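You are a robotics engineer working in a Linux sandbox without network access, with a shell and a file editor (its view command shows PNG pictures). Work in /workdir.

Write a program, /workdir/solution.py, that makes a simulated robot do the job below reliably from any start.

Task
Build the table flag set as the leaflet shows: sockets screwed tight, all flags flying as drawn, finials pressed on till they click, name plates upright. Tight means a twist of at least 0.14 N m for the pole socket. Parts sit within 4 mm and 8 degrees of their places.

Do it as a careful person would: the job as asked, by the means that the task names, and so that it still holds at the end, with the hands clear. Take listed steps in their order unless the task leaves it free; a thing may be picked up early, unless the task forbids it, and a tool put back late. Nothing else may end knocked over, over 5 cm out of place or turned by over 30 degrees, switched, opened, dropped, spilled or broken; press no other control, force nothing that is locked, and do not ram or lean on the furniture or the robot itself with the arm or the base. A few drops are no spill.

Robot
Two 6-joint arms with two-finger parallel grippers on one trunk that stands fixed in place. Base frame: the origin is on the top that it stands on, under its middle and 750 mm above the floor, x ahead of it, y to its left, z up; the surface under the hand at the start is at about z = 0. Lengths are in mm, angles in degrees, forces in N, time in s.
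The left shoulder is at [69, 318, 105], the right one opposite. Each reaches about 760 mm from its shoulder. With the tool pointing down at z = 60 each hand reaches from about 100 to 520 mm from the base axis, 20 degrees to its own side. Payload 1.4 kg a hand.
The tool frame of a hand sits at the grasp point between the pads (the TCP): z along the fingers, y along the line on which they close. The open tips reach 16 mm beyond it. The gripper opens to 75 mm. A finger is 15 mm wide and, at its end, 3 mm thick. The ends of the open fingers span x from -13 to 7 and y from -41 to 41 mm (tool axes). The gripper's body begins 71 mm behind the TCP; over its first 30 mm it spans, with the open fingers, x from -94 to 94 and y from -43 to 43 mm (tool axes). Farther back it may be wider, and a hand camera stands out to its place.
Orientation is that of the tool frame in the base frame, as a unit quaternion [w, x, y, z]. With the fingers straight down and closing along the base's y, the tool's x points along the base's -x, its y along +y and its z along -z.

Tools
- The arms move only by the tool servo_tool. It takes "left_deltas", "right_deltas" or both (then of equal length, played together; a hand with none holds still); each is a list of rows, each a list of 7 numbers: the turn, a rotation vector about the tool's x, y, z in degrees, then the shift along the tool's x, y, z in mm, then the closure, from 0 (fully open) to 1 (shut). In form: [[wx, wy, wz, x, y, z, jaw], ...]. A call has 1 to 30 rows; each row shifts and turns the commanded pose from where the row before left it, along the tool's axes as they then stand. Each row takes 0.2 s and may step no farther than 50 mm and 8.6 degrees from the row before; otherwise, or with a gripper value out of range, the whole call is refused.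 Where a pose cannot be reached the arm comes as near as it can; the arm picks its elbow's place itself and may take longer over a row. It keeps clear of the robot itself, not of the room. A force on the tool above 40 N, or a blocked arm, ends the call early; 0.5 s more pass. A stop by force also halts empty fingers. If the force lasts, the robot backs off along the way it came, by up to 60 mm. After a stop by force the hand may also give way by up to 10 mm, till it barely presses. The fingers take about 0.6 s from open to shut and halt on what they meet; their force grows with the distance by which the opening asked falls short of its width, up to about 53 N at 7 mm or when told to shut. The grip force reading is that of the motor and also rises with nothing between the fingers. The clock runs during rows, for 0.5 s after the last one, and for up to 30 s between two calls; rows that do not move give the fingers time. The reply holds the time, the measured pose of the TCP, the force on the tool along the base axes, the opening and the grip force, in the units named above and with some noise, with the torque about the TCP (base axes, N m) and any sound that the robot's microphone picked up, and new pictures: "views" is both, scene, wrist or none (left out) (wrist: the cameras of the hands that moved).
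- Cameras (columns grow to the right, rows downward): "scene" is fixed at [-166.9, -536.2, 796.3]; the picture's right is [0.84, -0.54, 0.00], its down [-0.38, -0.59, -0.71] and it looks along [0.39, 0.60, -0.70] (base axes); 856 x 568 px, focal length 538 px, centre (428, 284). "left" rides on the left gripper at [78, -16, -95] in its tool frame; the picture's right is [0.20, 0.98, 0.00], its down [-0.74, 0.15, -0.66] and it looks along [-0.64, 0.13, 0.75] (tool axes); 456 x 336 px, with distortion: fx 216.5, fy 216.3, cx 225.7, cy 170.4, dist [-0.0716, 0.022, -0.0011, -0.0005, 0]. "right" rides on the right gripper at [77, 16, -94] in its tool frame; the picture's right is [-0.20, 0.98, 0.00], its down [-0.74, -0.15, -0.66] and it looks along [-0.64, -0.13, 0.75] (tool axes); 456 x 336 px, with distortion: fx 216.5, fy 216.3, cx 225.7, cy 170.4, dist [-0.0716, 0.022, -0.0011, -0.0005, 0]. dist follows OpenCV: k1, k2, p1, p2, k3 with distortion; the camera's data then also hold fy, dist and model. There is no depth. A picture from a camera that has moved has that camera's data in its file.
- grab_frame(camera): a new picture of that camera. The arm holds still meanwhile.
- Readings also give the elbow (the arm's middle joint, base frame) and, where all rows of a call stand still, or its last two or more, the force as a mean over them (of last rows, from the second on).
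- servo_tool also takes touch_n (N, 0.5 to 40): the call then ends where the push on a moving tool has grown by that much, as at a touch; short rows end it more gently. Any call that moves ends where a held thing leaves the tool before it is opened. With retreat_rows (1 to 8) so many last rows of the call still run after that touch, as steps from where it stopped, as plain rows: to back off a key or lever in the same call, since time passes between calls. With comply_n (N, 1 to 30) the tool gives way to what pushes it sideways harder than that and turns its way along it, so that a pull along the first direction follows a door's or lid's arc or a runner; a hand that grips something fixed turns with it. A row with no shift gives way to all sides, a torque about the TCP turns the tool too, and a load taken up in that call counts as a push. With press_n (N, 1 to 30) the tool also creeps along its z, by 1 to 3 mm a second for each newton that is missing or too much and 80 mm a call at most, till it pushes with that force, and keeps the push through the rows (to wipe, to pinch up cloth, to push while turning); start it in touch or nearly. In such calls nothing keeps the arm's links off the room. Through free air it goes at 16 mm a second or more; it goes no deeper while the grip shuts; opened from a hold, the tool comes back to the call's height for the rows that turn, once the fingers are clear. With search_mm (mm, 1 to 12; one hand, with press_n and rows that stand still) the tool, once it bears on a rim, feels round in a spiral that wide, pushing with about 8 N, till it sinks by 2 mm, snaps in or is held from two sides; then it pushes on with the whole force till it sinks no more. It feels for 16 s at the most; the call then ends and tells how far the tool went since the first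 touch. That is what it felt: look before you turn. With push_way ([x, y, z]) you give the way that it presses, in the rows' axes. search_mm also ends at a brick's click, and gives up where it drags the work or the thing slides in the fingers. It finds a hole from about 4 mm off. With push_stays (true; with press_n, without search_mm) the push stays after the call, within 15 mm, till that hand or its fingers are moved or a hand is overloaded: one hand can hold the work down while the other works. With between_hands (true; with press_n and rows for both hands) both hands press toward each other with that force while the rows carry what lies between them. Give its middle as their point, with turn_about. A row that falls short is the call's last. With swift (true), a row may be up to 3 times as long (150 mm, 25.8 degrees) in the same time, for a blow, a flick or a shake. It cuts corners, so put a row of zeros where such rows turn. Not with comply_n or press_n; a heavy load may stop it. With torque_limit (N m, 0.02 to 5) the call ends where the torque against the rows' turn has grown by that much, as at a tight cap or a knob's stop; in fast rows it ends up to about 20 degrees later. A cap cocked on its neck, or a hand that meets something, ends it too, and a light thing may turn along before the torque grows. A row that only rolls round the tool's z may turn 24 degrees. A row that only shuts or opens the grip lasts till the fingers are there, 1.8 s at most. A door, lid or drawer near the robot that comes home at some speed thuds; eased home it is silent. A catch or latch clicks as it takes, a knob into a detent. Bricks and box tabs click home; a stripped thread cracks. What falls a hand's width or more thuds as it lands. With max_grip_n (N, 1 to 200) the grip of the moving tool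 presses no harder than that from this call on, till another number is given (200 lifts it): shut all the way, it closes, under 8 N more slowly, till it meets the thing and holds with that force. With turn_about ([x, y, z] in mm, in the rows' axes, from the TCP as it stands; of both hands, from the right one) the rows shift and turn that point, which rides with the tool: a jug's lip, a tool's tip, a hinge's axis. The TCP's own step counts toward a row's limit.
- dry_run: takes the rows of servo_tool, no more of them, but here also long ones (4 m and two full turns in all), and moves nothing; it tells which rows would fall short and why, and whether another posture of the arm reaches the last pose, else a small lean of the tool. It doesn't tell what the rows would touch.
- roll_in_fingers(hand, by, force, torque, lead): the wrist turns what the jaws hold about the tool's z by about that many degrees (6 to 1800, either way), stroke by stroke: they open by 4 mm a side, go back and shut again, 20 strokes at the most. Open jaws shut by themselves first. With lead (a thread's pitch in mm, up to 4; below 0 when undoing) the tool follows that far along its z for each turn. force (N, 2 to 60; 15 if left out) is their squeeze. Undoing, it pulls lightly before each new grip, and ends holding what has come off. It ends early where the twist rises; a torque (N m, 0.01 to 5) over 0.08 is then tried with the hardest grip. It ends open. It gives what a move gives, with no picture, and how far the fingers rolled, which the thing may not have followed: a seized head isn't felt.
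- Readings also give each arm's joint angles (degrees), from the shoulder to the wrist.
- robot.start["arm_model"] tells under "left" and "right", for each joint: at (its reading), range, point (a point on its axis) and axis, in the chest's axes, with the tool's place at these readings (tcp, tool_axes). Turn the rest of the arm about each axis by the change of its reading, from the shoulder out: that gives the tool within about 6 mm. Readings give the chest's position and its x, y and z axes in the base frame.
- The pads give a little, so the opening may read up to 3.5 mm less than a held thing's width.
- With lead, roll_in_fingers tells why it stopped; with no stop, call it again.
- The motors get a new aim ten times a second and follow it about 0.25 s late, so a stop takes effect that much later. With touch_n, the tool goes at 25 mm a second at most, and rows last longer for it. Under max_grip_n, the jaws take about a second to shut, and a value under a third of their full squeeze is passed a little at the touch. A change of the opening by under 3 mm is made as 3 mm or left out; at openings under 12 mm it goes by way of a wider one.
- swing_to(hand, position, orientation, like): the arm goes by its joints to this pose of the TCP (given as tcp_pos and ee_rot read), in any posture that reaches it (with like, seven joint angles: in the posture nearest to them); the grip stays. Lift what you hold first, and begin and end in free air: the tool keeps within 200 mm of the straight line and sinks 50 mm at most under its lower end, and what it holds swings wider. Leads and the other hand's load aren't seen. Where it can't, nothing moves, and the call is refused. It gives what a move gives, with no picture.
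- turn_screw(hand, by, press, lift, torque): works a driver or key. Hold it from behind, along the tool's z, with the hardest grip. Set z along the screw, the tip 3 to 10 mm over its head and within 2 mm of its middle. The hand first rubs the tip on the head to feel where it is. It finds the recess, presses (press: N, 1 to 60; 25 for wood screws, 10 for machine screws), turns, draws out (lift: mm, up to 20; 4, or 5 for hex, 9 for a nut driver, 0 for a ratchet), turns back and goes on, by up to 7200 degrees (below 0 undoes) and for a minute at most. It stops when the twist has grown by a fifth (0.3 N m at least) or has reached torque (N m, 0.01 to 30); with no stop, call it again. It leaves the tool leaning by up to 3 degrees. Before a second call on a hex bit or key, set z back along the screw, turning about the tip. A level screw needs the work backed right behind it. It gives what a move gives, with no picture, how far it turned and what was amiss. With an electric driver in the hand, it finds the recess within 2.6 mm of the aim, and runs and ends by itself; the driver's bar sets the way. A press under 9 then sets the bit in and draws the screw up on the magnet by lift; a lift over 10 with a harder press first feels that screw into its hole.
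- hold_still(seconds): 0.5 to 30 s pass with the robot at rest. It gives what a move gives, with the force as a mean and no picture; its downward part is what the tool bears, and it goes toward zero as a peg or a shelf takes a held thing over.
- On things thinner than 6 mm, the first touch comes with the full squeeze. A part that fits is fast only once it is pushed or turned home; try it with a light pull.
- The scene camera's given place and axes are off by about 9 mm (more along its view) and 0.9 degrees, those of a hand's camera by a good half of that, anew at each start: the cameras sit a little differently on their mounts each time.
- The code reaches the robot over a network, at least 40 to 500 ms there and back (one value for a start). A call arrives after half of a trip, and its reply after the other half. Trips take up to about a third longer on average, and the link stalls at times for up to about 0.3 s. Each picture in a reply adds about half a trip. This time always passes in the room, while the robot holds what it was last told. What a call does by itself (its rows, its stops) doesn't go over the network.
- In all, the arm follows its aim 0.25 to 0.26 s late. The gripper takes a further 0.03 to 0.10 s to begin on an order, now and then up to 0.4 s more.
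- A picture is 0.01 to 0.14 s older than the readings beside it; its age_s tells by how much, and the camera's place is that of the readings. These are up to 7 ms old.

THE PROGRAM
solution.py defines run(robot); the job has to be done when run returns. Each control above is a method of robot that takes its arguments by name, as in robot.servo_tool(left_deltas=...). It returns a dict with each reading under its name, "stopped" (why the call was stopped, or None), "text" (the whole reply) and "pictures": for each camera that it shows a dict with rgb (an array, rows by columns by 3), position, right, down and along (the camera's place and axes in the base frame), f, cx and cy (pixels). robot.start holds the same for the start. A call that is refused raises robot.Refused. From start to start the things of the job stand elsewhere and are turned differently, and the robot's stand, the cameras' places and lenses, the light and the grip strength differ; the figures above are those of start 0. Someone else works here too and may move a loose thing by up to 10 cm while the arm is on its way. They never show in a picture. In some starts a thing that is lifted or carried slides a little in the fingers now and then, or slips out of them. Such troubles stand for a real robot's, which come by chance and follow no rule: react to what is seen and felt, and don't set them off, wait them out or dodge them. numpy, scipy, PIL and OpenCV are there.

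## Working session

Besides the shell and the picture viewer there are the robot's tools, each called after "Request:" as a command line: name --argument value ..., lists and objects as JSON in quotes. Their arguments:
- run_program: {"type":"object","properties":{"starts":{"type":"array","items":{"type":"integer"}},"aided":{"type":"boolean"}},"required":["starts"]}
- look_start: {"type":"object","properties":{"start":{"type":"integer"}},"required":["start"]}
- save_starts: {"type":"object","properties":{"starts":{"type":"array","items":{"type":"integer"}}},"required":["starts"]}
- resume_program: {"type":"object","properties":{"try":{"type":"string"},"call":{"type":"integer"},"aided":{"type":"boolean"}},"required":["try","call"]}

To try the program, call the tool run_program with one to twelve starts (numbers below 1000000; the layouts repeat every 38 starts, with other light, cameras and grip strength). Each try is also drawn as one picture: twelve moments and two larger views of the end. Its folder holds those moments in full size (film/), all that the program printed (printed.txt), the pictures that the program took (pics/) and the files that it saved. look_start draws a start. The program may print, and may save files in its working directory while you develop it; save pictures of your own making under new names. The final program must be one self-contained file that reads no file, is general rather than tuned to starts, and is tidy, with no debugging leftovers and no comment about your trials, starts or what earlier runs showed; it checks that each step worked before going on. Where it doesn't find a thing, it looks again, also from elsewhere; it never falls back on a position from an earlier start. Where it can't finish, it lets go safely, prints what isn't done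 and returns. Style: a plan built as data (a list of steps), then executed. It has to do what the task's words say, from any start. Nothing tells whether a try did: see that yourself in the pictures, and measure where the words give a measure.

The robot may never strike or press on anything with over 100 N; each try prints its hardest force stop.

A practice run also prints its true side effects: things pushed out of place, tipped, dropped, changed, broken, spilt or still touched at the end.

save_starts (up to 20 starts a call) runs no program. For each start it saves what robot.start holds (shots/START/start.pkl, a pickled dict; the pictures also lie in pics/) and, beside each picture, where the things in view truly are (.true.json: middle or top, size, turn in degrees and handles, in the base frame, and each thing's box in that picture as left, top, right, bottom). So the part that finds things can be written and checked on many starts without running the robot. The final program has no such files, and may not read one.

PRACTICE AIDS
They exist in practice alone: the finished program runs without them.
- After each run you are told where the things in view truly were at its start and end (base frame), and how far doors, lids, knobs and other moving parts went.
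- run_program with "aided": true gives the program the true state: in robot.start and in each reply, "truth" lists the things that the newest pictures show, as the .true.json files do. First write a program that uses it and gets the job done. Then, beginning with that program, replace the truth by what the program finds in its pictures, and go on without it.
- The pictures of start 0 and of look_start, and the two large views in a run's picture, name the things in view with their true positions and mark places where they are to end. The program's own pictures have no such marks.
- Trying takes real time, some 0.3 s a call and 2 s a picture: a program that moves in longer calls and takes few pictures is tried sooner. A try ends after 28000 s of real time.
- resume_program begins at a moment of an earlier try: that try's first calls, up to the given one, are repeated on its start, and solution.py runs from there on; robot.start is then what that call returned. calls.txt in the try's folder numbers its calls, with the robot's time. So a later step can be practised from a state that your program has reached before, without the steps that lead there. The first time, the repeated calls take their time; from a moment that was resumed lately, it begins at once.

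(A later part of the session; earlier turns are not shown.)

View /workdir/v/a.png

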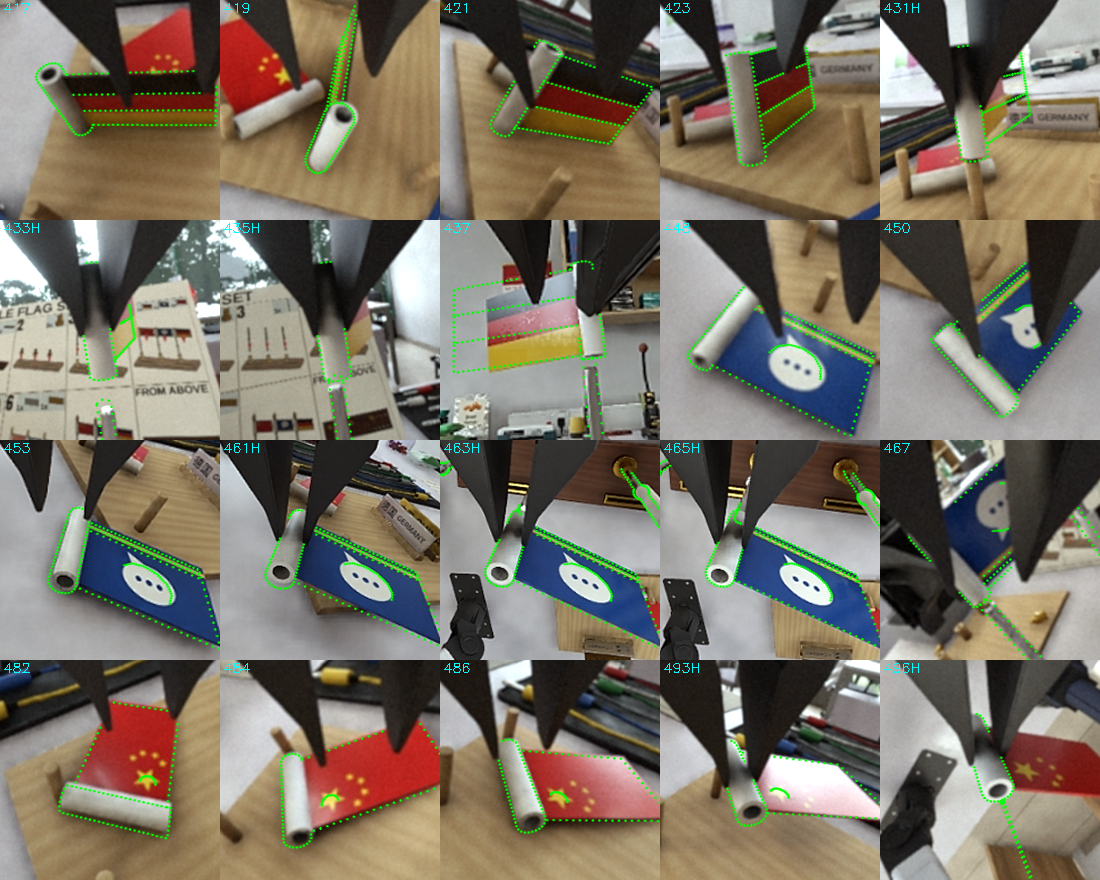

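```bash
cd /workdir && wc -l src/*.py
```

```text
   150 src/a_geometry.py
   148 src/b_shapes.py
    30 src/c_colours.py
   228 src/d_vision.py
   177 src/e_calibration.py
   199 src/f_arm.py
    91 src/g_planning.py
    44 src/h_parts.py
   161 src/h_search.py
   181 src/i_cell.py
   124 src/j_moves.py
    75 src/k_stock.py
   253 src/l_handling.py
   109 src/m_fitting.py
    82 src/n_sockets.py
    26 src/o_poles.py
    47 src/p_flags.py
  2125 total
```

```bash
cd /workdir && cat src/a_geometry.py src/b_shapes.py
```

```text
import copy
import itertools
from dataclasses import dataclass

import cv2
import numpy as np
from scipy import sparse
from scipy.sparse import csgraph
from scipy.spatial import ConvexHull
from scipy.spatial.transform import Rotation

cv2.setNumThreads(1)
X, Y, Z = 0, 1, 2
UP = np.array([0.0, 0.0, 1.0])


class Trouble(Exception):
    """An attempt went wrong in a way that a fresh look and another attempt may mend."""


# ---------------------------------------------------------------- poses
# Poses are 4 x 4 matrices, in mm and degrees; these helpers also take stacks of them.

def pose(rotation=np.eye(3), position=(0, 0, 0)):
    rotation, position = np.asarray(rotation, float), np.asarray(position, float)
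    out = np.zeros(np.broadcast_shapes(rotation.shape[:-2], position.shape[:-1]) + (4, 4))
    out[..., :3, :3], out[..., :3, 3], out[..., 3, 3] = rotation, position, 1
    return out


def shift(x=0.0, y=0.0, z=0.0):
    return pose(position=np.stack(np.broadcast_arrays(x, y, z), -1))


def turn(axis, degrees):
    angle = np.radians(degrees)
    i, j = (axis + 1) % 3, (axis + 2) % 3
    out = np.zeros(np.shape(angle) + (4, 4))
    out[..., i, i] = out[..., j, j] = np.cos(angle)
    out[..., j, i], out[..., i, j] = np.sin(angle), -np.sin(angle)
    out[..., axis, axis] = out[..., 3, 3] = 1
    return out


def twist(vector):
    """The pose made of a shift and a rotation vector."""
    vector = np.asarray(vector, float)
    turns = Rotation.from_rotvec(vector[..., 3:].reshape(-1, 3), degrees=True).as_matrix()
    return pose(turns.reshape(vector.shape[:-1] + (3, 3)), vector[..., :3])


def untwist(T):
    return np.concatenate([T[..., :3, 3], Rotation.from_matrix(T[..., :3, :3]).as_rotvec(degrees=True)], -1)


def inverse(T):
    back = np.swapaxes(T[..., :3, :3], -1, -2)
    return pose(back, -(back @ T[..., :3, 3:])[..., 0])


def carry(T, points):
    """Points of a pose's own frame, in the frame that the pose is given in."""
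    return np.asarray(points, float) @ np.swapaxes(T[..., :3, :3], -1, -2) + T[..., None, :3, 3]


def nudge(T, vector):
    """The pose shifted along the outer axes and turned about them, round its own origin."""
    step = twist(vector)
    return pose(step[..., :3, :3] @ T[..., :3, :3], T[..., :3, 3] + step[..., :3, 3])


def offset(T, origin):
    """The nudge that leads from origin to T."""
    return untwist(pose(T[..., :3, :3] @ np.swapaxes(origin[..., :3, :3], -1, -2), T[..., :3, 3] - origin[..., :3, 3]))


def length(vector):
    return np.linalg.norm(vector, axis=-1)


def unit(vector):
    return vector / np.maximum(length(vector), 1e-9)[..., None]


def wrap(degrees):
    return (degrees + 180) % 360 - 180


def heading(T, axis=X):
    return np.degrees(np.arctan2(T[..., 1, axis], T[..., 0, axis]))


def lean(T):
    """The angle between a pose's z and the vertical."""
    return np.degrees(np.arccos(np.clip(T[..., 2, 2], -1, 1)))


def grid(*axes):
    """Every combination of the given values, as one flat array per axis."""
    return [a.ravel() for a in np.meshgrid(*axes, indexing="ij")]


# ---------------------------------------------------------------- kinematics

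SIDES = {"left": 1, "right": -1}
UPPER_ARM, FOREARM, ELBOW_STEP, WRIST = 264.0, 245.0, 60.0, 74.0
JOINT_AXES = (Z, Y, Y, Y, X, Z)
JOINT_STEPS = (shift(z=105), shift(x=20), shift(z=UPPER_ARM), shift(-ELBOW_STEP, 0, FOREARM), shift(z=WRIST), shift())
TOOL = shift(44, 0, 166.3)
JOINT_LOW = np.array([-148, -88, 2, -88, -82, -118.0])
JOINT_HIGH = np.array([148, 118, 175, 88, 82, 118.0])


def links(root, q, tool=TOOL):
    """The frames of the six links and of the tool, for joint angles q."""
    q, frames, T = np.asarray(q, float), [], root
    for k in range(6):
        T = T @ JOINT_STEPS[k] @ turn(JOINT_AXES[k], q[..., k])
        frames.append(T)
    return np.stack(frames + [T @ tool], -3)


def solve_joints(root, goal, tool=TOOL):
    """The joint angles that give a tool pose, elbow up; NaN where it is too far."""
    T = inverse(root @ JOINT_STEPS[0]) @ goal @ inverse(tool)
    swing = np.arctan2(T[..., 1, 3], T[..., 0, 3])
    T = turn(Z, -np.degrees(swing)) @ T
    pitch = (np.arctan2(T[..., 0, 2], T[..., 2, 2]) + 1) % (2 * np.pi) - 1
    out = T[..., 0, 3] - JOINT_STEPS[1][0, 3] - WRIST * np.sin(pitch)
    up = T[..., 2, 3] - WRIST * np.cos(pitch)
    a, b = UPPER_ARM, np.hypot(FOREARM, ELBOW_STEP)
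    cosine = (out ** 2 + up ** 2 - a ** 2 - b ** 2) / (2 * a * b)
    bend = np.arccos(np.where(np.abs(cosine) < 0.985, cosine, np.nan))
    shoulder = np.arctan2(out, up) - np.arctan2(b * np.sin(bend), a + b * np.cos(bend))
    elbow = bend + np.arctan2(ELBOW_STEP, FOREARM)
    return np.degrees(np.stack([swing, shoulder, elbow, pitch - shoulder - elbow,
                                -np.arcsin(np.clip(T[..., 1, 2], -1, 1)), np.arctan2(T[..., 1, 0], T[..., 1, 1])], -1))


def joint_torques(frames, points, force):
    """The torques (N m) that a force at a point puts on the six joints."""
    axes = np.stack([frames[..., k, :3, axis] for k, axis in enumerate(JOINT_AXES)], -2)
    return (np.cross(points[..., None, :] - frames[..., :6, :3, 3], force) * axes).sum(-1) / 1000


def weight_torques(q):
    frames = links(np.eye(4), q)
    masses = ((1, 1.3, (0, 0, 132)), (2, 0.95, (-30, 0, 122)), (3, 0.46, (0, 0, 37)), (4, 0.35, (0, 0, 0)), (5, 0.75, (5, 0, 65)))
    return sum(joint_torques(frames, carry(frames[..., link, :, :], [middle])[..., 0, :], -9.81 * mass * UP) * (np.arange(6) <= link)
               for link, mass, middle in masses)


# ---------------------------------------------------------------- shapes

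class Solid:
    """A convex piece of a thing, with the colour that the cameras should see on it."""

    def __init__(self, corners, colour=None):
        self.corners, self.colour = np.asarray(corners, float), colour
        planes = ConvexHull(self.corners).equations
        self.planes = planes[np.unique(planes.round(3), axis=0, return_index=True)[1]]
        self.low, self.high = self.corners.min(0), self.corners.max(0)
        self.middle = (self.low + self.high) / 2
        self.radius = length(self.corners - self.middle).max()

    def distance(self, points):
        """The distance of points from the piece, a little short near its edges; below 0 inside."""
        return (points @ self.planes[:, :3].T + self.planes[:, 3]).max(-1)

    def entry(self, eye, rays):
        """How far along each ray the piece begins; infinite where the ray misses it."""
        rate = rays @ self.planes[:, :3].T
        reach = -(self.planes[:, :3] @ eye + self.planes[:, 3]) / np.where(np.abs(rate) < 1e-9, 1e-9, rate)
        first, last = np.where(rate < 0, reach, 0).max(-1), np.where(rate < 0, np.inf, reach).min(-1)
        return np.where(first < last, first, np.inf)

    def skin(self, count):
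        """Points spread over the piece's surface, and their outward normals, each as long as the area it stands for."""
        hull, order = ConvexHull(self.corners), np.arange(count)
        a, b, c = self.corners[hull.simplices].transpose(1, 0, 2)
        areas = np.cumsum(length(np.cross(b - a, c - a))) / 2
        face = np.searchsorted(areas, (order + 0.5) / count * areas[-1])
        out, across = np.sqrt(order * 0.7549 % 1)[:, None], (order * 0.5698 % 1)[:, None]
        points = a[face] + out * (b[face] - a[face] + across * (c[face] - b[face]))
        return points, hull.equations[face, :3] * areas[-1] / count

    def balls(self):
        """Spheres (x, y, z, radius) that fill the piece's box."""
        half = (self.high - self.low) / 2
        radius = half.min()
        spans = [np.linspace(-h + radius, h - radius, int(np.ceil(2 * (h - radius) / max(1.5 * radius, 9) - 0.2)) + 1) for h in half]
        centres = np.column_stack(grid(*spans)) + self.middle
        return np.column_stack([centres, np.full(len(centres), radius)])


def box(xs, ys, zs, colour=None):
    return Solid(np.column_stack(grid(xs, ys, zs)), colour)


def lathe(profile, colour=None, at=(0, 0)):
    """A round piece from (height, radius) pairs."""
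    angles = np.radians(np.arange(0, 360, 20))
    return Solid([(at[0] + 1.01 * r * np.cos(a), at[1] + 1.01 * r * np.sin(a), z) for z, r in profile for a in angles], colour)


def rim(height, radius):
    return lathe([(height - 0.03, radius), (height + 0.03, radius)], "rim")


class Kind:
    """A sort of thing: its pieces, the colours that give it away, the ways it may rest, as (roll, pitch), and its inner edges."""

    def __init__(self, name, solids, colours=(), rests=((0, 0),), rims=()):
        self.name, self.solids, self.colours, self.drawn = name, solids, colours, solids + list(rims)
        self.corners = np.concatenate([solid.corners for solid in solids])
        self.balls = np.concatenate([solid.balls() for solid in solids])
        self.middle, self.size = (self.corners.min(0) + self.corners.max(0)) / 2, np.ptp(self.corners, axis=0)
        self.rests = np.array([turn(X, roll) @ turn(Y, pitch) @ shift(*-self.middle) for roll, pitch in rests])
        self.rests[:, 2, 3] -= carry(self.rests, self.corners)[..., 2].min(1)
        self.skin = {colour: np.zeros((0, 6)) for colour in colours}
        for solid in solids:
            if solid.colour in colours:
                points, normals = solid.skin(int(np.clip(solid.radius ** 2 / 25, 60, 900)))
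                bare = np.all([other.distance(points + 0.05 * unit(normals)) > 0 for other in solids], 0)
                self.skin[solid.colour] = np.concatenate([self.skin[solid.colour], np.hstack([points, normals])[bare]])
        self.area = sum(length(skin[:, 3:]).sum() for skin in self.skin.values()) / 4


@dataclass(eq=False)
class Thing:
    kind: Kind
    pose: np.ndarray
    score: float = 0.0
    support: float = 0.0

    def pieces(self):
        return [(solid, self.pose) for solid in self.kind.solids]

    def bounds(self):
        corners = carry(self.pose, self.kind.corners)
        return corners.min(0), corners.max(0)

    def at(self, *point):
        return carry(self.pose, [point])[0]

    def middle(self):
        return self.at(*self.kind.middle)

    def distance(self, points):
        local = carry(inverse(self.pose), points)
        return np.min([solid.distance(local) for solid in self.kind.solids], 0)


def obstacle(name, solids, at=np.eye(4)):
    return Thing(Kind(name, solids), at)


# ---------------------------------------------------------------- the robot's own shape

OPENING, TIP = 75.0, 15.7
# A finger's cross-sections in tool axes: z, front x, back x, thickness.
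FINGER = np.array([(TIP, 5.8, -5.6, 2.7), (-11.5, 6, -28.5, 7.4), (-38, 6, -47, 18.5), (-50, 6, -90, 23), (-62, 6, -92, 23)])
FINGER_PIECES = {side: [Solid([(x, side * y, z) for z, front, back, thick in FINGER[k:k + 2] for x in (front, back) for y in (0, thick)], "grip")
                        for k in range(4)] for side in (1, -1)}
PALM = box((-94, 13), (-45, 45), (-105, -52))


def finger_balls():
    balls = []
    for z, count in ((14.3, 4), (10, 4), (5, 4), (0, 4), (-6, 5), (-13, 5), (-21, 4), (-30, 4), (-40, 4), (-54, 6)):
        front, back, thick = (np.interp(-z, -FINGER[:, 0], FINGER[:, k]) for k in (1, 2, 3))
        balls += [(x, thick / 2, z, thick / 2) for x in np.linspace(front - thick / 2, back + thick / 2, count)]
    return np.array(balls)


FINGER_BALLS = finger_balls()
FINGER_HULL = np.array([(-5, 0, 0, 22), (-25, 0, -35, 38)])
HAND_BALLS = np.array([(x, y, -73, 14) for x in (-82, -56, -30, -4) for y in (-31, -10, 10, 31)]
                      + [(-83, y, -100, 14) for y in (-25, 0, 25)] + [(-44, 0, z, 32) for z in (-100, -130, -165)]
                      + [(x, 0, -122 + (x + 15) / 8, 13) for x in (-5, 15, 35, 55, 70)])
LINK_BALLS = (np.array([(0, 0, -75, 50), (5, 0, -35, 46), (20, 0, 0, 48)]),
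              np.array([(0, 0, z, 38) for z in (50, 95, 140, 185, 225)] + [(0, 0, 264, 48)]),
              np.array([(-35, 0, 35, 42)] + [(-60, 0, z, 33) for z in (75, 115, 155, 195)] + [(-60, 0, 245, 38)]),
              np.array([(0, 0, 74, 34), (-58, 0, 74, 40), (-45, 0, 35, 30)]))


def moved_balls(T, balls):
    centres = carry(T, balls[:, :3])
    return np.concatenate([centres, np.broadcast_to(balls[:, 3:], centres.shape[:-1] + (1,))], -1)


def gripper_balls(side, width):
    fingers = FINGER_BALLS + (0, width / 2, 0, 0)
    return np.concatenate([fingers, fingers * (1, -1, 1, 1), HAND_BALLS, [(88, -18 * side, -107, 24)]])


def gripper_pieces(tool, width):
    return [(PALM, tool)] + [(piece, tool @ shift(y=side * width / 2)) for side in (1, -1) for piece in FINGER_PIECES[side]]
```

```bash
cd /workdir && sed -n 1,0p src/b_shapes.py; cat src/c_colours.py src/d_vision.py src/f_arm.py
```

```text
# ---------------------------------------------------------------- colours

def ramp(value, none, full):
    return np.clip((value - none) / (full - none), 0, 1)


# For each material: its shares of green and blue, and its brightest channel where the table's is 150.
# Each range is given as (too low, low enough, high enough, too high).
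ANY = (-2, -1, 998, 999)
COLOURS = {
    "grip": (ANY, (0.2, 0.26, 0.42, 0.48), (-2, -1, 60, 95)),
    "black": (ANY, (0.15, 0.21, 0.4, 0.46), (-2, -1, 50, 75)),
    "brass": ((0.285, 0.315, 0.42, 0.45), (-2, -1, 0.165, 0.215), (15, 30, 998, 999)),
    "wood": ((0.318, 0.333, 0.362, 0.378), (0.18, 0.21, 0.275, 0.305), (45, 75, 998, 999)),
    "mahogany": ((0.25, 0.275, 0.312, 0.328), (0.13, 0.17, 0.26, 0.295), (20, 35, 125, 160)),
    "red": ((-2, -1, 0.225, 0.27), (-2, -1, 0.25, 0.29), (25, 45, 998, 999)),
    "blue": ((0.22, 0.25, 0.34, 0.37), (0.38, 0.44, 998, 999), (25, 45, 998, 999)),
    "pale": ((0.305, 0.322, 0.35, 0.365), (0.265, 0.3, 0.36, 0.39), (55, 85, 998, 999)),
}


def likeness(rgb, colour):
    """How well balanced RGB values go with a material, from 0 to 1."""
    red, green, blue = (rgb[..., k] + 1 for k in range(3))
    total, result = red + green + blue, 1
    for value, (none, low, high, over) in zip((green / total, blue / total, np.maximum(np.maximum(red, green), blue)), COLOURS[colour]):
        result = result * ramp(value, none, low) * ramp(value, over, high)
    return result


# ---------------------------------------------------------------- pictures

FOCAL, CENTRE, FRAME = 240.0, np.array([279.5, 205.5]), (560, 412)


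def straighten(picture):
    """A hand camera's picture without its distortion, and which of its pixels are real."""
    lens = np.array([[picture["f"], 0, picture["cx"]], [0, picture.get("fy", picture["f"]), picture["cy"]], [0, 0, 1]])
    ideal = np.array([[FOCAL, 0, CENTRE[0]], [0, FOCAL, CENTRE[1]], [0, 0, 1]])
    u, v = cv2.initUndistortRectifyMap(lens, np.array(picture.get("dist", [0.0] * 5)), None, ideal, FRAME, cv2.CV_32FC1)
    rgb = np.ascontiguousarray(picture["rgb"])
    real = (u > 1) & (u < rgb.shape[1] - 2) & (v > 1) & (v < rgb.shape[0] - 2)
    return cv2.remap(rgb, u, v, cv2.INTER_CUBIC, borderMode=cv2.BORDER_REPLICATE), real


def sample(image, pixels):
    """The image's values at pixels (rows x columns x 2), 0 outside it."""
    return cv2.remap(image, pixels.astype(np.float32), None, cv2.INTER_LINEAR)


def to_pixels(points):
    return np.where(points[..., 2:] > 15, points[..., :2] / np.maximum(points[..., 2:], 15) * FOCAL + CENTRE, -9)


def to_rays(pixels):
    return np.concatenate([(pixels - CENTRE) / FOCAL, np.ones(pixels.shape[:-1] + (1,))], -1)


class View:
    """A picture with the camera's pose and the pieces of the robot that may hide things in it."""
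    sway = 0.6  # how far the camera may be from its place

    def __init__(self, picture):
        self.rgb, self.real = straighten(picture)

    def place(self, tool, camera, gains):
        self.tool, self.camera, self.gains, self.maps = tool, camera, np.float32(gains), {}
        self.covers = gripper_pieces(tool, self.width)
        self.open = np.uint8(255) * self.open_area(2)

    def moved(self, change, sway):
        """The same view with the camera moved, and known to be within sway of there."""
        other = copy.copy(self)
        other.tool, other.camera, other.sway = change @ self.tool, change @ self.camera, sway
        other.covers = [(solid, change @ T) for solid, T in self.covers]
        return other

    def without(self, things):
        """The same view, with no say about the pixels that these things explain."""
        other = copy.copy(self)
        other.open = np.uint8(255) * self.open_area(1, [piece for thing in things for piece in thing.pieces()]) & self.open
        return other

    def votes(self, colour, pixels):
        """For each pixel a vote from -1 to 1 on the colour, and how much say it has."""
        if colour not in self.maps:
            self.maps[colour] = np.uint8(255 * likeness(self.rgb * self.gains, colour))
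        say = sample(self.open, pixels) / np.float32(255)
        return (sample(self.maps[colour], pixels) / np.float32(127.5) - 1) * say, say

    def pixels(self, points):
        return to_pixels(carry(inverse(self.camera), points))

    def shows(self, points):
        """The share of the points that lie in the open part of the picture."""
        return sample(self.open, self.pixels(points)[None]).mean() / 255

    def paint(self, canvas, solid, T, value=1, corner=(0, 0)):
        """Fills the piece's shape in a canvas whose first pixel is the picture's pixel corner."""
        corners = carry(inverse(self.camera) @ T, solid.corners)
        if corners[:, 2].max() > 25:
            flat = to_pixels(corners if corners[:, 2].min() >= 20 else clip_near(corners)) - corner
            cv2.fillConvexPoly(canvas, cv2.convexHull(np.round(flat * 8).astype(np.int32)), value, shift=3)

    def open_area(self, margin, blockers=()):
        """The pixels that show the room, at least margin from the robot and the blockers."""
        hidden = (~self.real).astype(np.uint8)
        for solid, T in self.covers + list(blockers):
            self.paint(hidden, solid, T)
        return cv2.dilate(hidden, np.ones((2 * margin + 1,) * 2, np.uint8)) == 0

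    def depth(self, rays, blockers=()):
        """The depth at which each ray meets the robot or one of the blockers, given as (solid, pose)."""
        nearest = np.full(rays.shape[:-1], np.inf)
        ways = unit(rays.reshape(-1, 3))
        for solid, T in self.covers + list(blockers):
            eye = inverse(T) @ self.camera
            towards = (solid.middle - eye[:3, 3]) @ eye[:3, :3]
            if (ways @ towards).max() > np.sqrt(max(towards @ towards - solid.radius ** 2, 0)) - 1e-6 or length(towards) < solid.radius:
                nearest = np.minimum(nearest, solid.entry(eye[:3, 3], rays @ eye[:3, :3].T))
        return nearest


@dataclass
class Outline:
    """Points on a thing's outline in one view, and the picture's edges that lie across each."""
    points: np.ndarray
    pixels: np.ndarray
    normals: np.ndarray
    piece: np.ndarray
    edges: np.ndarray = None
    strengths: np.ndarray = None


def trace(solids, T, view, blockers):
    """The part of the outline of solids at pose T that the view can show."""
    to_camera = inverse(view.camera) @ T
    found = []
    for index, solid in enumerate(solids):
        corners = carry(to_camera, solid.corners)
        if solid.colour is None or corners[:, 2].max() < 25:
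            continue
        if corners[:, 2].min() < 20:
            corners = clip_near(corners)
        ring = corners[cv2.convexHull(to_pixels(corners).astype(np.float32), returnPoints=False)[:, 0]]
        flat = to_pixels(ring)
        sides = np.roll(flat, -1, 0) - flat
        ends = np.cumsum(length(sides))
        along = np.arange(0.7, ends[-1], np.clip(ends[-1] / 60, 1.5, 7))
        side = np.searchsorted(ends, along)
        share = (1 - (ends[side] - along) / length(sides[side]))[:, None]
        pixels = flat[side] + share * sides[side]
        depth = 1 / ((1 - share) / ring[side, 2:] + share / np.roll(ring, -1, 0)[side, 2:])
        found.append(np.column_stack([pixels, depth, unit(sides[side])[:, ::-1] * (1, -1), np.full(len(side), index)]))
    found = np.concatenate(found + [np.zeros((0, 6))])
    found = found[(np.abs(found[:, :2] - CENTRE) < CENTRE - 3).all(1)]
    found = found[view.real[found[:, 1].astype(int), found[:, 0].astype(int)]]
    pixels, depth, normals, piece = found[:, :2], found[:, 2], found[:, 3:5], found[:, 5].astype(int)
    rays = to_rays(np.stack([pixels + 2.5 * normals, pixels - 2.5 * normals, pixels + 0.8 * normals]))
    keep = np.ones(len(found), bool)
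    eye = inverse(to_camera)
    for index, solid in enumerate(solids):
        alike = np.array([other.colour == solid.colour != "rim" for other in solids])[piece]
        keep &= (solid.entry(eye[:3, 3], rays[2] @ eye[:3, :3].T) >= np.where(alike, np.inf, depth - 0.5)) | (piece == index)
    if keep.any():
        keep &= (view.depth(rays[:2], blockers) > depth - 2).all(0)
    return Outline(carry(eye, rays_at(pixels, depth)[keep]), pixels[keep], normals[keep], piece[keep])


def rays_at(pixels, depth):
    return to_rays(pixels) * depth[:, None]


def clip_near(corners, near=20.0):
    """The corners of what is left of a convex piece beyond the camera's near plane."""
    front, behind = corners[corners[:, 2] >= near][:, None], corners[corners[:, 2] < near][None]
    cuts = front + (behind - front) * (front[..., 2:] - near) / (front[..., 2:] - behind[..., 2:])
    return np.concatenate([front[:, 0], cuts.reshape(-1, 3)])


def find_edges(outline, solids, view, reach):
    """Notes the four likeliest edges across each outline point, weighed by the colours beside them."""
    steps = np.arange(-reach - 3, reach + 3.1, 0.5)
    across = outline.pixels[:, None] + outline.normals[:, None] * steps[:, None]
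    along = outline.normals[:, None, ::-1] * (0.8, -0.8)
    profile = sum(sample(view.rgb, across + k * along).astype(np.float32) for k in (-1, 0, 1)) / 3
    slope = length(profile[:, 7:-5] - profile[:, 5:-7])
    level = length(profile[:, 6:-6]) + 60
    strength = slope / (slope + 0.06 * level)
    colours = np.array([solid.colour or "" for solid in solids])[outline.piece]
    for colour in set(colours) & set(COLOURS):
        rows = colours == colour
        share = likeness(profile[rows] * view.gains, colour)
        inside, outside = np.maximum(share[:, :-12], share[:, 3:-9]), (share[:, 12:] + share[:, 10:-2]) / 2
        strength[rows] *= (0.12 + 0.88 * inside) * (1 - (0 if colour == "pale" else 0.8) * outside)
    before, here, after = slope[:, :-2], slope[:, 1:-1], slope[:, 2:]
    peaks = np.where((here > before) & (here >= after), strength[:, 1:-1], 0)
    places = steps[7:-7] + 0.25 * (before - after) / np.minimum(before + after - 2 * here, -1e-6)
    best = np.argsort(-peaks, 1)[:, :4]
    outline.strengths = np.take_along_axis(peaks, best, 1)
    outline.edges = np.where(outline.strengths > 0, np.take_along_axis(places, best, 1), 0)


def outline_motion(outline, T, view, centre):
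    """How far each outline point moves across its edge (pixels) for each part of a nudge of T round the centre."""
    world = carry(T, outline.points)
    local = carry(inverse(view.camera), world)
    pull = np.column_stack([outline.normals, -(outline.normals * local[:, :2]).sum(1) / local[:, 2]])
    pull = (pull * FOCAL / local[:, 2:]) @ view.camera[:3, :3].T
    return np.column_stack([pull, np.radians(np.cross(world - centre, pull))])


@dataclass
class Fit:
    pose: np.ndarray
    support: float = 0.0
    count: int = 0
    spread: np.ndarray = None


def fit_outline(solids, start, views, slack, blockers=(), reaches=(6, 3, 2), prior=None, pivot=(0, 0, 0)):
    """Moves solids from the start pose till their outline lies on the pictures' edges.

    slack is how far (mm and degrees, outer axes, round the pivot) the pose may be from the prior.
    The fit's support is the share of the outline that lies on an edge."""
    T, prior, about = start, start if prior is None else prior, shift(*pivot)
    weights = np.concatenate([1 / np.asarray(slack, float) ** 2, np.repeat([1 / view.sway ** 2 for view in views], 3)])
    state, result = np.zeros(len(weights)), Fit(start, spread=np.asarray(slack, float))
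    for reach in reaches:
        rows, edges, strengths = [], [], []
        for k, view in enumerate(views):
            outline = trace(solids, T, view, blockers)
            if len(outline.points) < 4:
                continue
            find_edges(outline, solids, view, reach + (1 if len(views) > 1 else 0))
            motion = outline_motion(outline, T, view, (T @ about)[:3, 3])
            rows.append(np.zeros((len(motion), len(weights))))
            rows[-1][:, :6], rows[-1][:, 6 + 3 * k:9 + 3 * k] = motion, motion[:, :3]
            edges.append(outline.edges)
            strengths.append(outline.strengths)
        if not rows:
            return Fit(T, spread=result.spread)
        rows, edges, strengths = map(np.concatenate, (rows, edges, strengths))
        away = np.concatenate([offset(T @ about, prior @ about), np.zeros(3 * len(views))])
        state[:6] = 0
        for blur in np.geomspace(reach / 1.6, max(0.45, reach / 5), 6):
            belief = strengths * np.exp(-0.5 * ((edges - (rows @ state)[:, None]) / blur) ** 2)
            trust = belief.sum(1) / (belief.sum(1) + 0.15)
            target = (belief * edges).sum(1) / (belief.sum(1) + 1e-9)
            weighted = rows.T * (trust / (1.5 * blur) ** 2)
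            normal = weighted @ rows + np.diag(weights)
            state = np.linalg.solve(normal, weighted @ target - weights * away)
        T = nudge(T @ about, state[:6]) @ inverse(about)
        close = (strengths * np.exp(-0.5 * ((edges - (rows @ state)[:, None]) / 0.8) ** 2)).max(1)
        result = Fit(T, float(np.minimum(close / 0.45, 1).mean()), len(rows), np.sqrt(np.diag(np.linalg.inv(normal))[:6]))
    return result


# ---------------------------------------------------------------- the arms

STIFFNESS = np.radians([80, 80, 80, 10, 10, 10])  # N m per degree
SHAKE = np.outer((1.5, -1.1, 0.7, -0.3, 0), (0.35, 0.65, -0.45, -0.5, -0.55, 0.45))
ROW_MM, ROW_DEGREES = 48.0, 8.3


def friction(q):
    """Degrees that each joint trails its aim."""
    return np.array([0.25, 0.27, 0.1, 0.48, 0.48, 0.43]) + (0, 0.09, 0.13, 0.02, 0.03, 0) * np.abs(weight_torques(q)) / STIFFNESS


def eased(count):
    """Shares of a way, from its first step to its end, that begin and end gently."""
    steps = np.minimum(1, np.minimum(np.arange(count) + 0.8, np.arange(count)[::-1] * 0.8 + 0.3) / 2.2)
    return np.cumsum(steps) / steps.sum()


class Arm:
    """One arm. It is told true poses; it turns them into what the motors must read, and leads their friction."""

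    def __init__(self, robot, name):
        self.robot, self.name, self.side = robot, name, SIDES[name]
        self.stated_root = shift(60, 300 * self.side)
        self.build = Build(self.side, np.eye(4))
        self.gains = np.ones(3)
        self.held, self.grips, self.grasp, self.taken = None, None, None, None
        self.opening = OPENING
        self.way, self.bias = np.zeros(6), np.zeros(6)
        self.aim_known = False
        self.take_readings(robot.start)
        self.aim = self.read

    def take_readings(self, reply):
        self.reply = reply
        angles, mirror = reply[f"{self.name}_joint angles"], -self.side
        read = np.array([mirror * angles[0], angles[1], angles[3], angles[4], mirror * (angles[5] - 90), mirror * angles[6]])
        frames = links(self.stated_root, read)
        rates = np.radians(1000 * np.array([joint_torques(frames, frames[6, :3, 3], way) for way in np.eye(3)]))
        miss = reply[f"{self.name}_tcp_pos"] - frames[6, :3, 3]
        self.read = read + rates.T @ np.linalg.solve(rates @ rates.T + 12 * np.eye(3), miss)
        lag = self.aim - self.read if self.aim_known and not reply.get("stopped") else np.zeros(6)
        self.load = weight_torques(self.read) - STIFFNESS * (lag - np.clip(lag, -friction(self.read), friction(self.read)))
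        if self.held is not None:
            self.held.pose = self.tool @ inverse(self.grasp)
        self.width, self.force = reply[f"{self.name}_gripper_width"], np.array(reply[f"{self.name}_wrist_force"])

    @property
    def joints(self):
        return self.build.true_joints(self.read, self.way, self.load)

    @property
    def tool(self):
        return self.frames(self.joints)[6]

    def frames(self, q):
        return links(self.build.root, q, self.build.tool)

    def solve(self, tool):
        return solve_joints(self.build.root, tool, self.build.tool)

    def leeway(self, q):
        """Degrees left to the nearest joint limit; far below 0 where there is no posture."""
        read = q - self.build.zero
        return np.nan_to_num(np.minimum(read - JOINT_LOW, JOINT_HIGH - read).min(-1), nan=-99)

    def rows(self, aims):
        """Servo rows that take the commanded pose through these joint aims."""
        rows, jaw = [], float(np.clip(1 - self.opening / OPENING, 0, 1))
        for aim in np.clip(aims, JOINT_LOW + 0.3, JOINT_HIGH - 0.3):
            for count in itertools.count(1):
                tools = links(self.stated_root, np.linspace(self.aim, aim, count + 1))[:, 6]
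                steps = untwist(inverse(tools[:-1]) @ tools[1:])
                if length(steps[:, :3]).max() < ROW_MM and length(steps[:, 3:]).max() < ROW_DEGREES:
                    break
            rows += [[*map(float, step[3:]), *map(float, step[:3]), jaw] for step in steps]
            self.aim = aim
        return rows

    def drive(self, aims, **options):
        """Sends the joints through these aims, and tells why they were stopped, if they were."""
        rows = self.rows(aims)
        for first in range(0, len(rows), 30):
            self.take_readings(self.robot.servo_tool(**{f"{self.name}_deltas": rows[first:first + 30]}, **options))
            if self.reply["stopped"]:
                self.aim, self.aim_known = self.read, False
                return self.reply["stopped"]
        return None

    def servo(self, aims, **options):
        if self.drive(aims, **options):
            raise Trouble(f"the {self.name} arm was stopped: {self.reply['stopped']}")

    def renew_aim(self):
        """Sets the commanded pose afresh, so that it is known again. Only for use in free air."""
        aim = np.clip(self.read, JOINT_LOW + 1, JOINT_HIGH - 1)
        tool, mirror = links(self.stated_root, aim)[6], -self.side
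        like = [mirror * aim[0], aim[1], 0, aim[2], aim[3], mirror * aim[4] + 90, mirror * aim[5]]
        reply = self.robot.swing_to(hand=self.name, position=tool[:3, 3].tolist(), like=[float(a) for a in like],
                                    orientation=np.roll(Rotation.from_matrix(tool[:3, :3]).as_quat(), 1).tolist())
        self.aim, self.aim_known = aim, True
        self.take_readings(reply)

    def aims_for(self, path):
        """Aims that take the joints through true angles in spite of their friction, and the way that each then went last."""
        last, way, aims = self.joints, self.way, []
        lead = np.clip(self.aim - self.read, -friction(last) - 0.4, friction(last) + 0.4)
        for q, usual in zip(path, friction(path)):
            most = np.maximum(usual, np.abs(lead) - 0.03 * np.abs(q - last))
            lead = np.clip(lead + 2 * (q - last), np.where(lead < 0, -most, -usual), np.where(lead > 0, most, usual))
            way, last = np.clip(way + (q - last) / 0.15, -1, 1), q
            aims.append(self.build.read_joints(q, way) + lead)
        return np.array(aims), way

    def follow(self, path, **options):
        """Moves through true joint angles, a row for each."""
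        aims, self.way = self.aims_for(np.array(path))
        self.servo(aims, **options)

    def travel(self, stops):
        """Moves in straight lines of the joints through the given postures."""
        path, last = [], self.joints
        for stop in stops:
            tools = self.frames(np.linspace(last, stop, 8))[:, 6]
            steps = untwist(inverse(tools[:-1]) @ tools[1:])
            rows = max(7 * length(steps[:, :3]).max() / 44, 7 * length(steps[:, 3:]).max() / 7.6, np.abs(stop - last).max() / 7)
            path += list(last + (stop - last) * eased(int(rows) + 4)[:, None])
            last = stop
        self.follow(path)
        self.bias = np.zeros(6)
        if np.abs(self.aim - self.read).max() > 3:
            self.aim, self.aim_known = self.read, False

    def postures(self, tools):
        path = self.solve(tools)
        if self.leeway(path).min() < -1.5:
            raise Trouble(f"the {self.name} arm can't reach that far")
        return path

    def glide(self, goal, step=10.0, **options):
        """Moves the tool in a straight line, by at most step mm a row."""
        way = offset(goal, self.tool)
        count = int(max(length(way[:3]), 2.5 * length(way[3:])) / step + 2.5)
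        self.follow(self.postures(nudge(self.tool, way * eased(count)[:, None])), **options)

    def settle(self, posture):
        """Shakes the joints loose from their friction round a posture."""
        self.servo(self.build.read_joints(posture, 0) + SHAKE)
        self.way = np.zeros(6)

    def line_up(self, goal, way, within, tries=3, point=(0, 0, 0)):
        """Comes up to a pose along a way, after shaking the joints loose, till a point of the tool is near enough to its line."""
        path = self.postures(pose(position=np.outer(np.linspace(-9, 0, 5), way)) @ goal)
        going = np.clip((path[-1] - path[0]) / 0.7, -1, 1)
        wanted = self.build.read_joints(path, going)
        for gain in (0.7, 0.5, 0.4, 0.4)[:tries]:
            self.servo(np.concatenate([wanted[0] + SHAKE, wanted[1:] + friction(path[-1]) * going]) + self.bias)
            self.way, self.bias = going, np.clip(self.bias + gain * (wanted[-1] - self.read), -1.5, 1.5)
            miss = carry(self.tool, [point])[0] - carry(goal, [point])[0]
            print("      line up", miss, self.bias)
            if length(miss - 0.6 * (miss @ way) * way) < within:
                break

    def push_offset(self, point, force):
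        """What to add to the joint aims for the hand to push with a force at a point."""
        return joint_torques(self.frames(self.joints), point, force) / STIFFNESS

    def set_opening(self, opening, **options):
        self.opening = opening
        self.servo([self.aim] * 2, **options)

    def look(self):
        """A new picture from this hand, at rest."""
        self.servo([self.aim], views="wrist")
        pictures = self.reply.get("pictures") or {}
        if self.name not in pictures:
            pictures = self.robot.grab_frame(camera=self.name)["pictures"]
        view = View(pictures[self.name])
        view.side, view.read, view.way, view.width = self.side, self.read, self.way, self.width
        return self.place_view(view)

    def place_view(self, view):
        tool = self.frames(self.build.true_joints(view.read, view.way))[6]
        view.place(tool, tool @ self.build.camera, self.gains)
        return view

    def body(self, q):
        """The balls of the arm's links, without the gripper."""
        frames = self.frames(q)
        return np.concatenate([moved_balls(frames[..., k, :, :], balls) for k, balls in enumerate(LINK_BALLS)], -2)

    def hand(self, width, load=True):
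        """The balls of the gripper and of what it holds, in tool axes."""
        balls = gripper_balls(self.side, width)
        if load and self.held is not None:
            balls = np.concatenate([balls, moved_balls(inverse(self.grasp), self.held.kind.balls)])
        return balls
```

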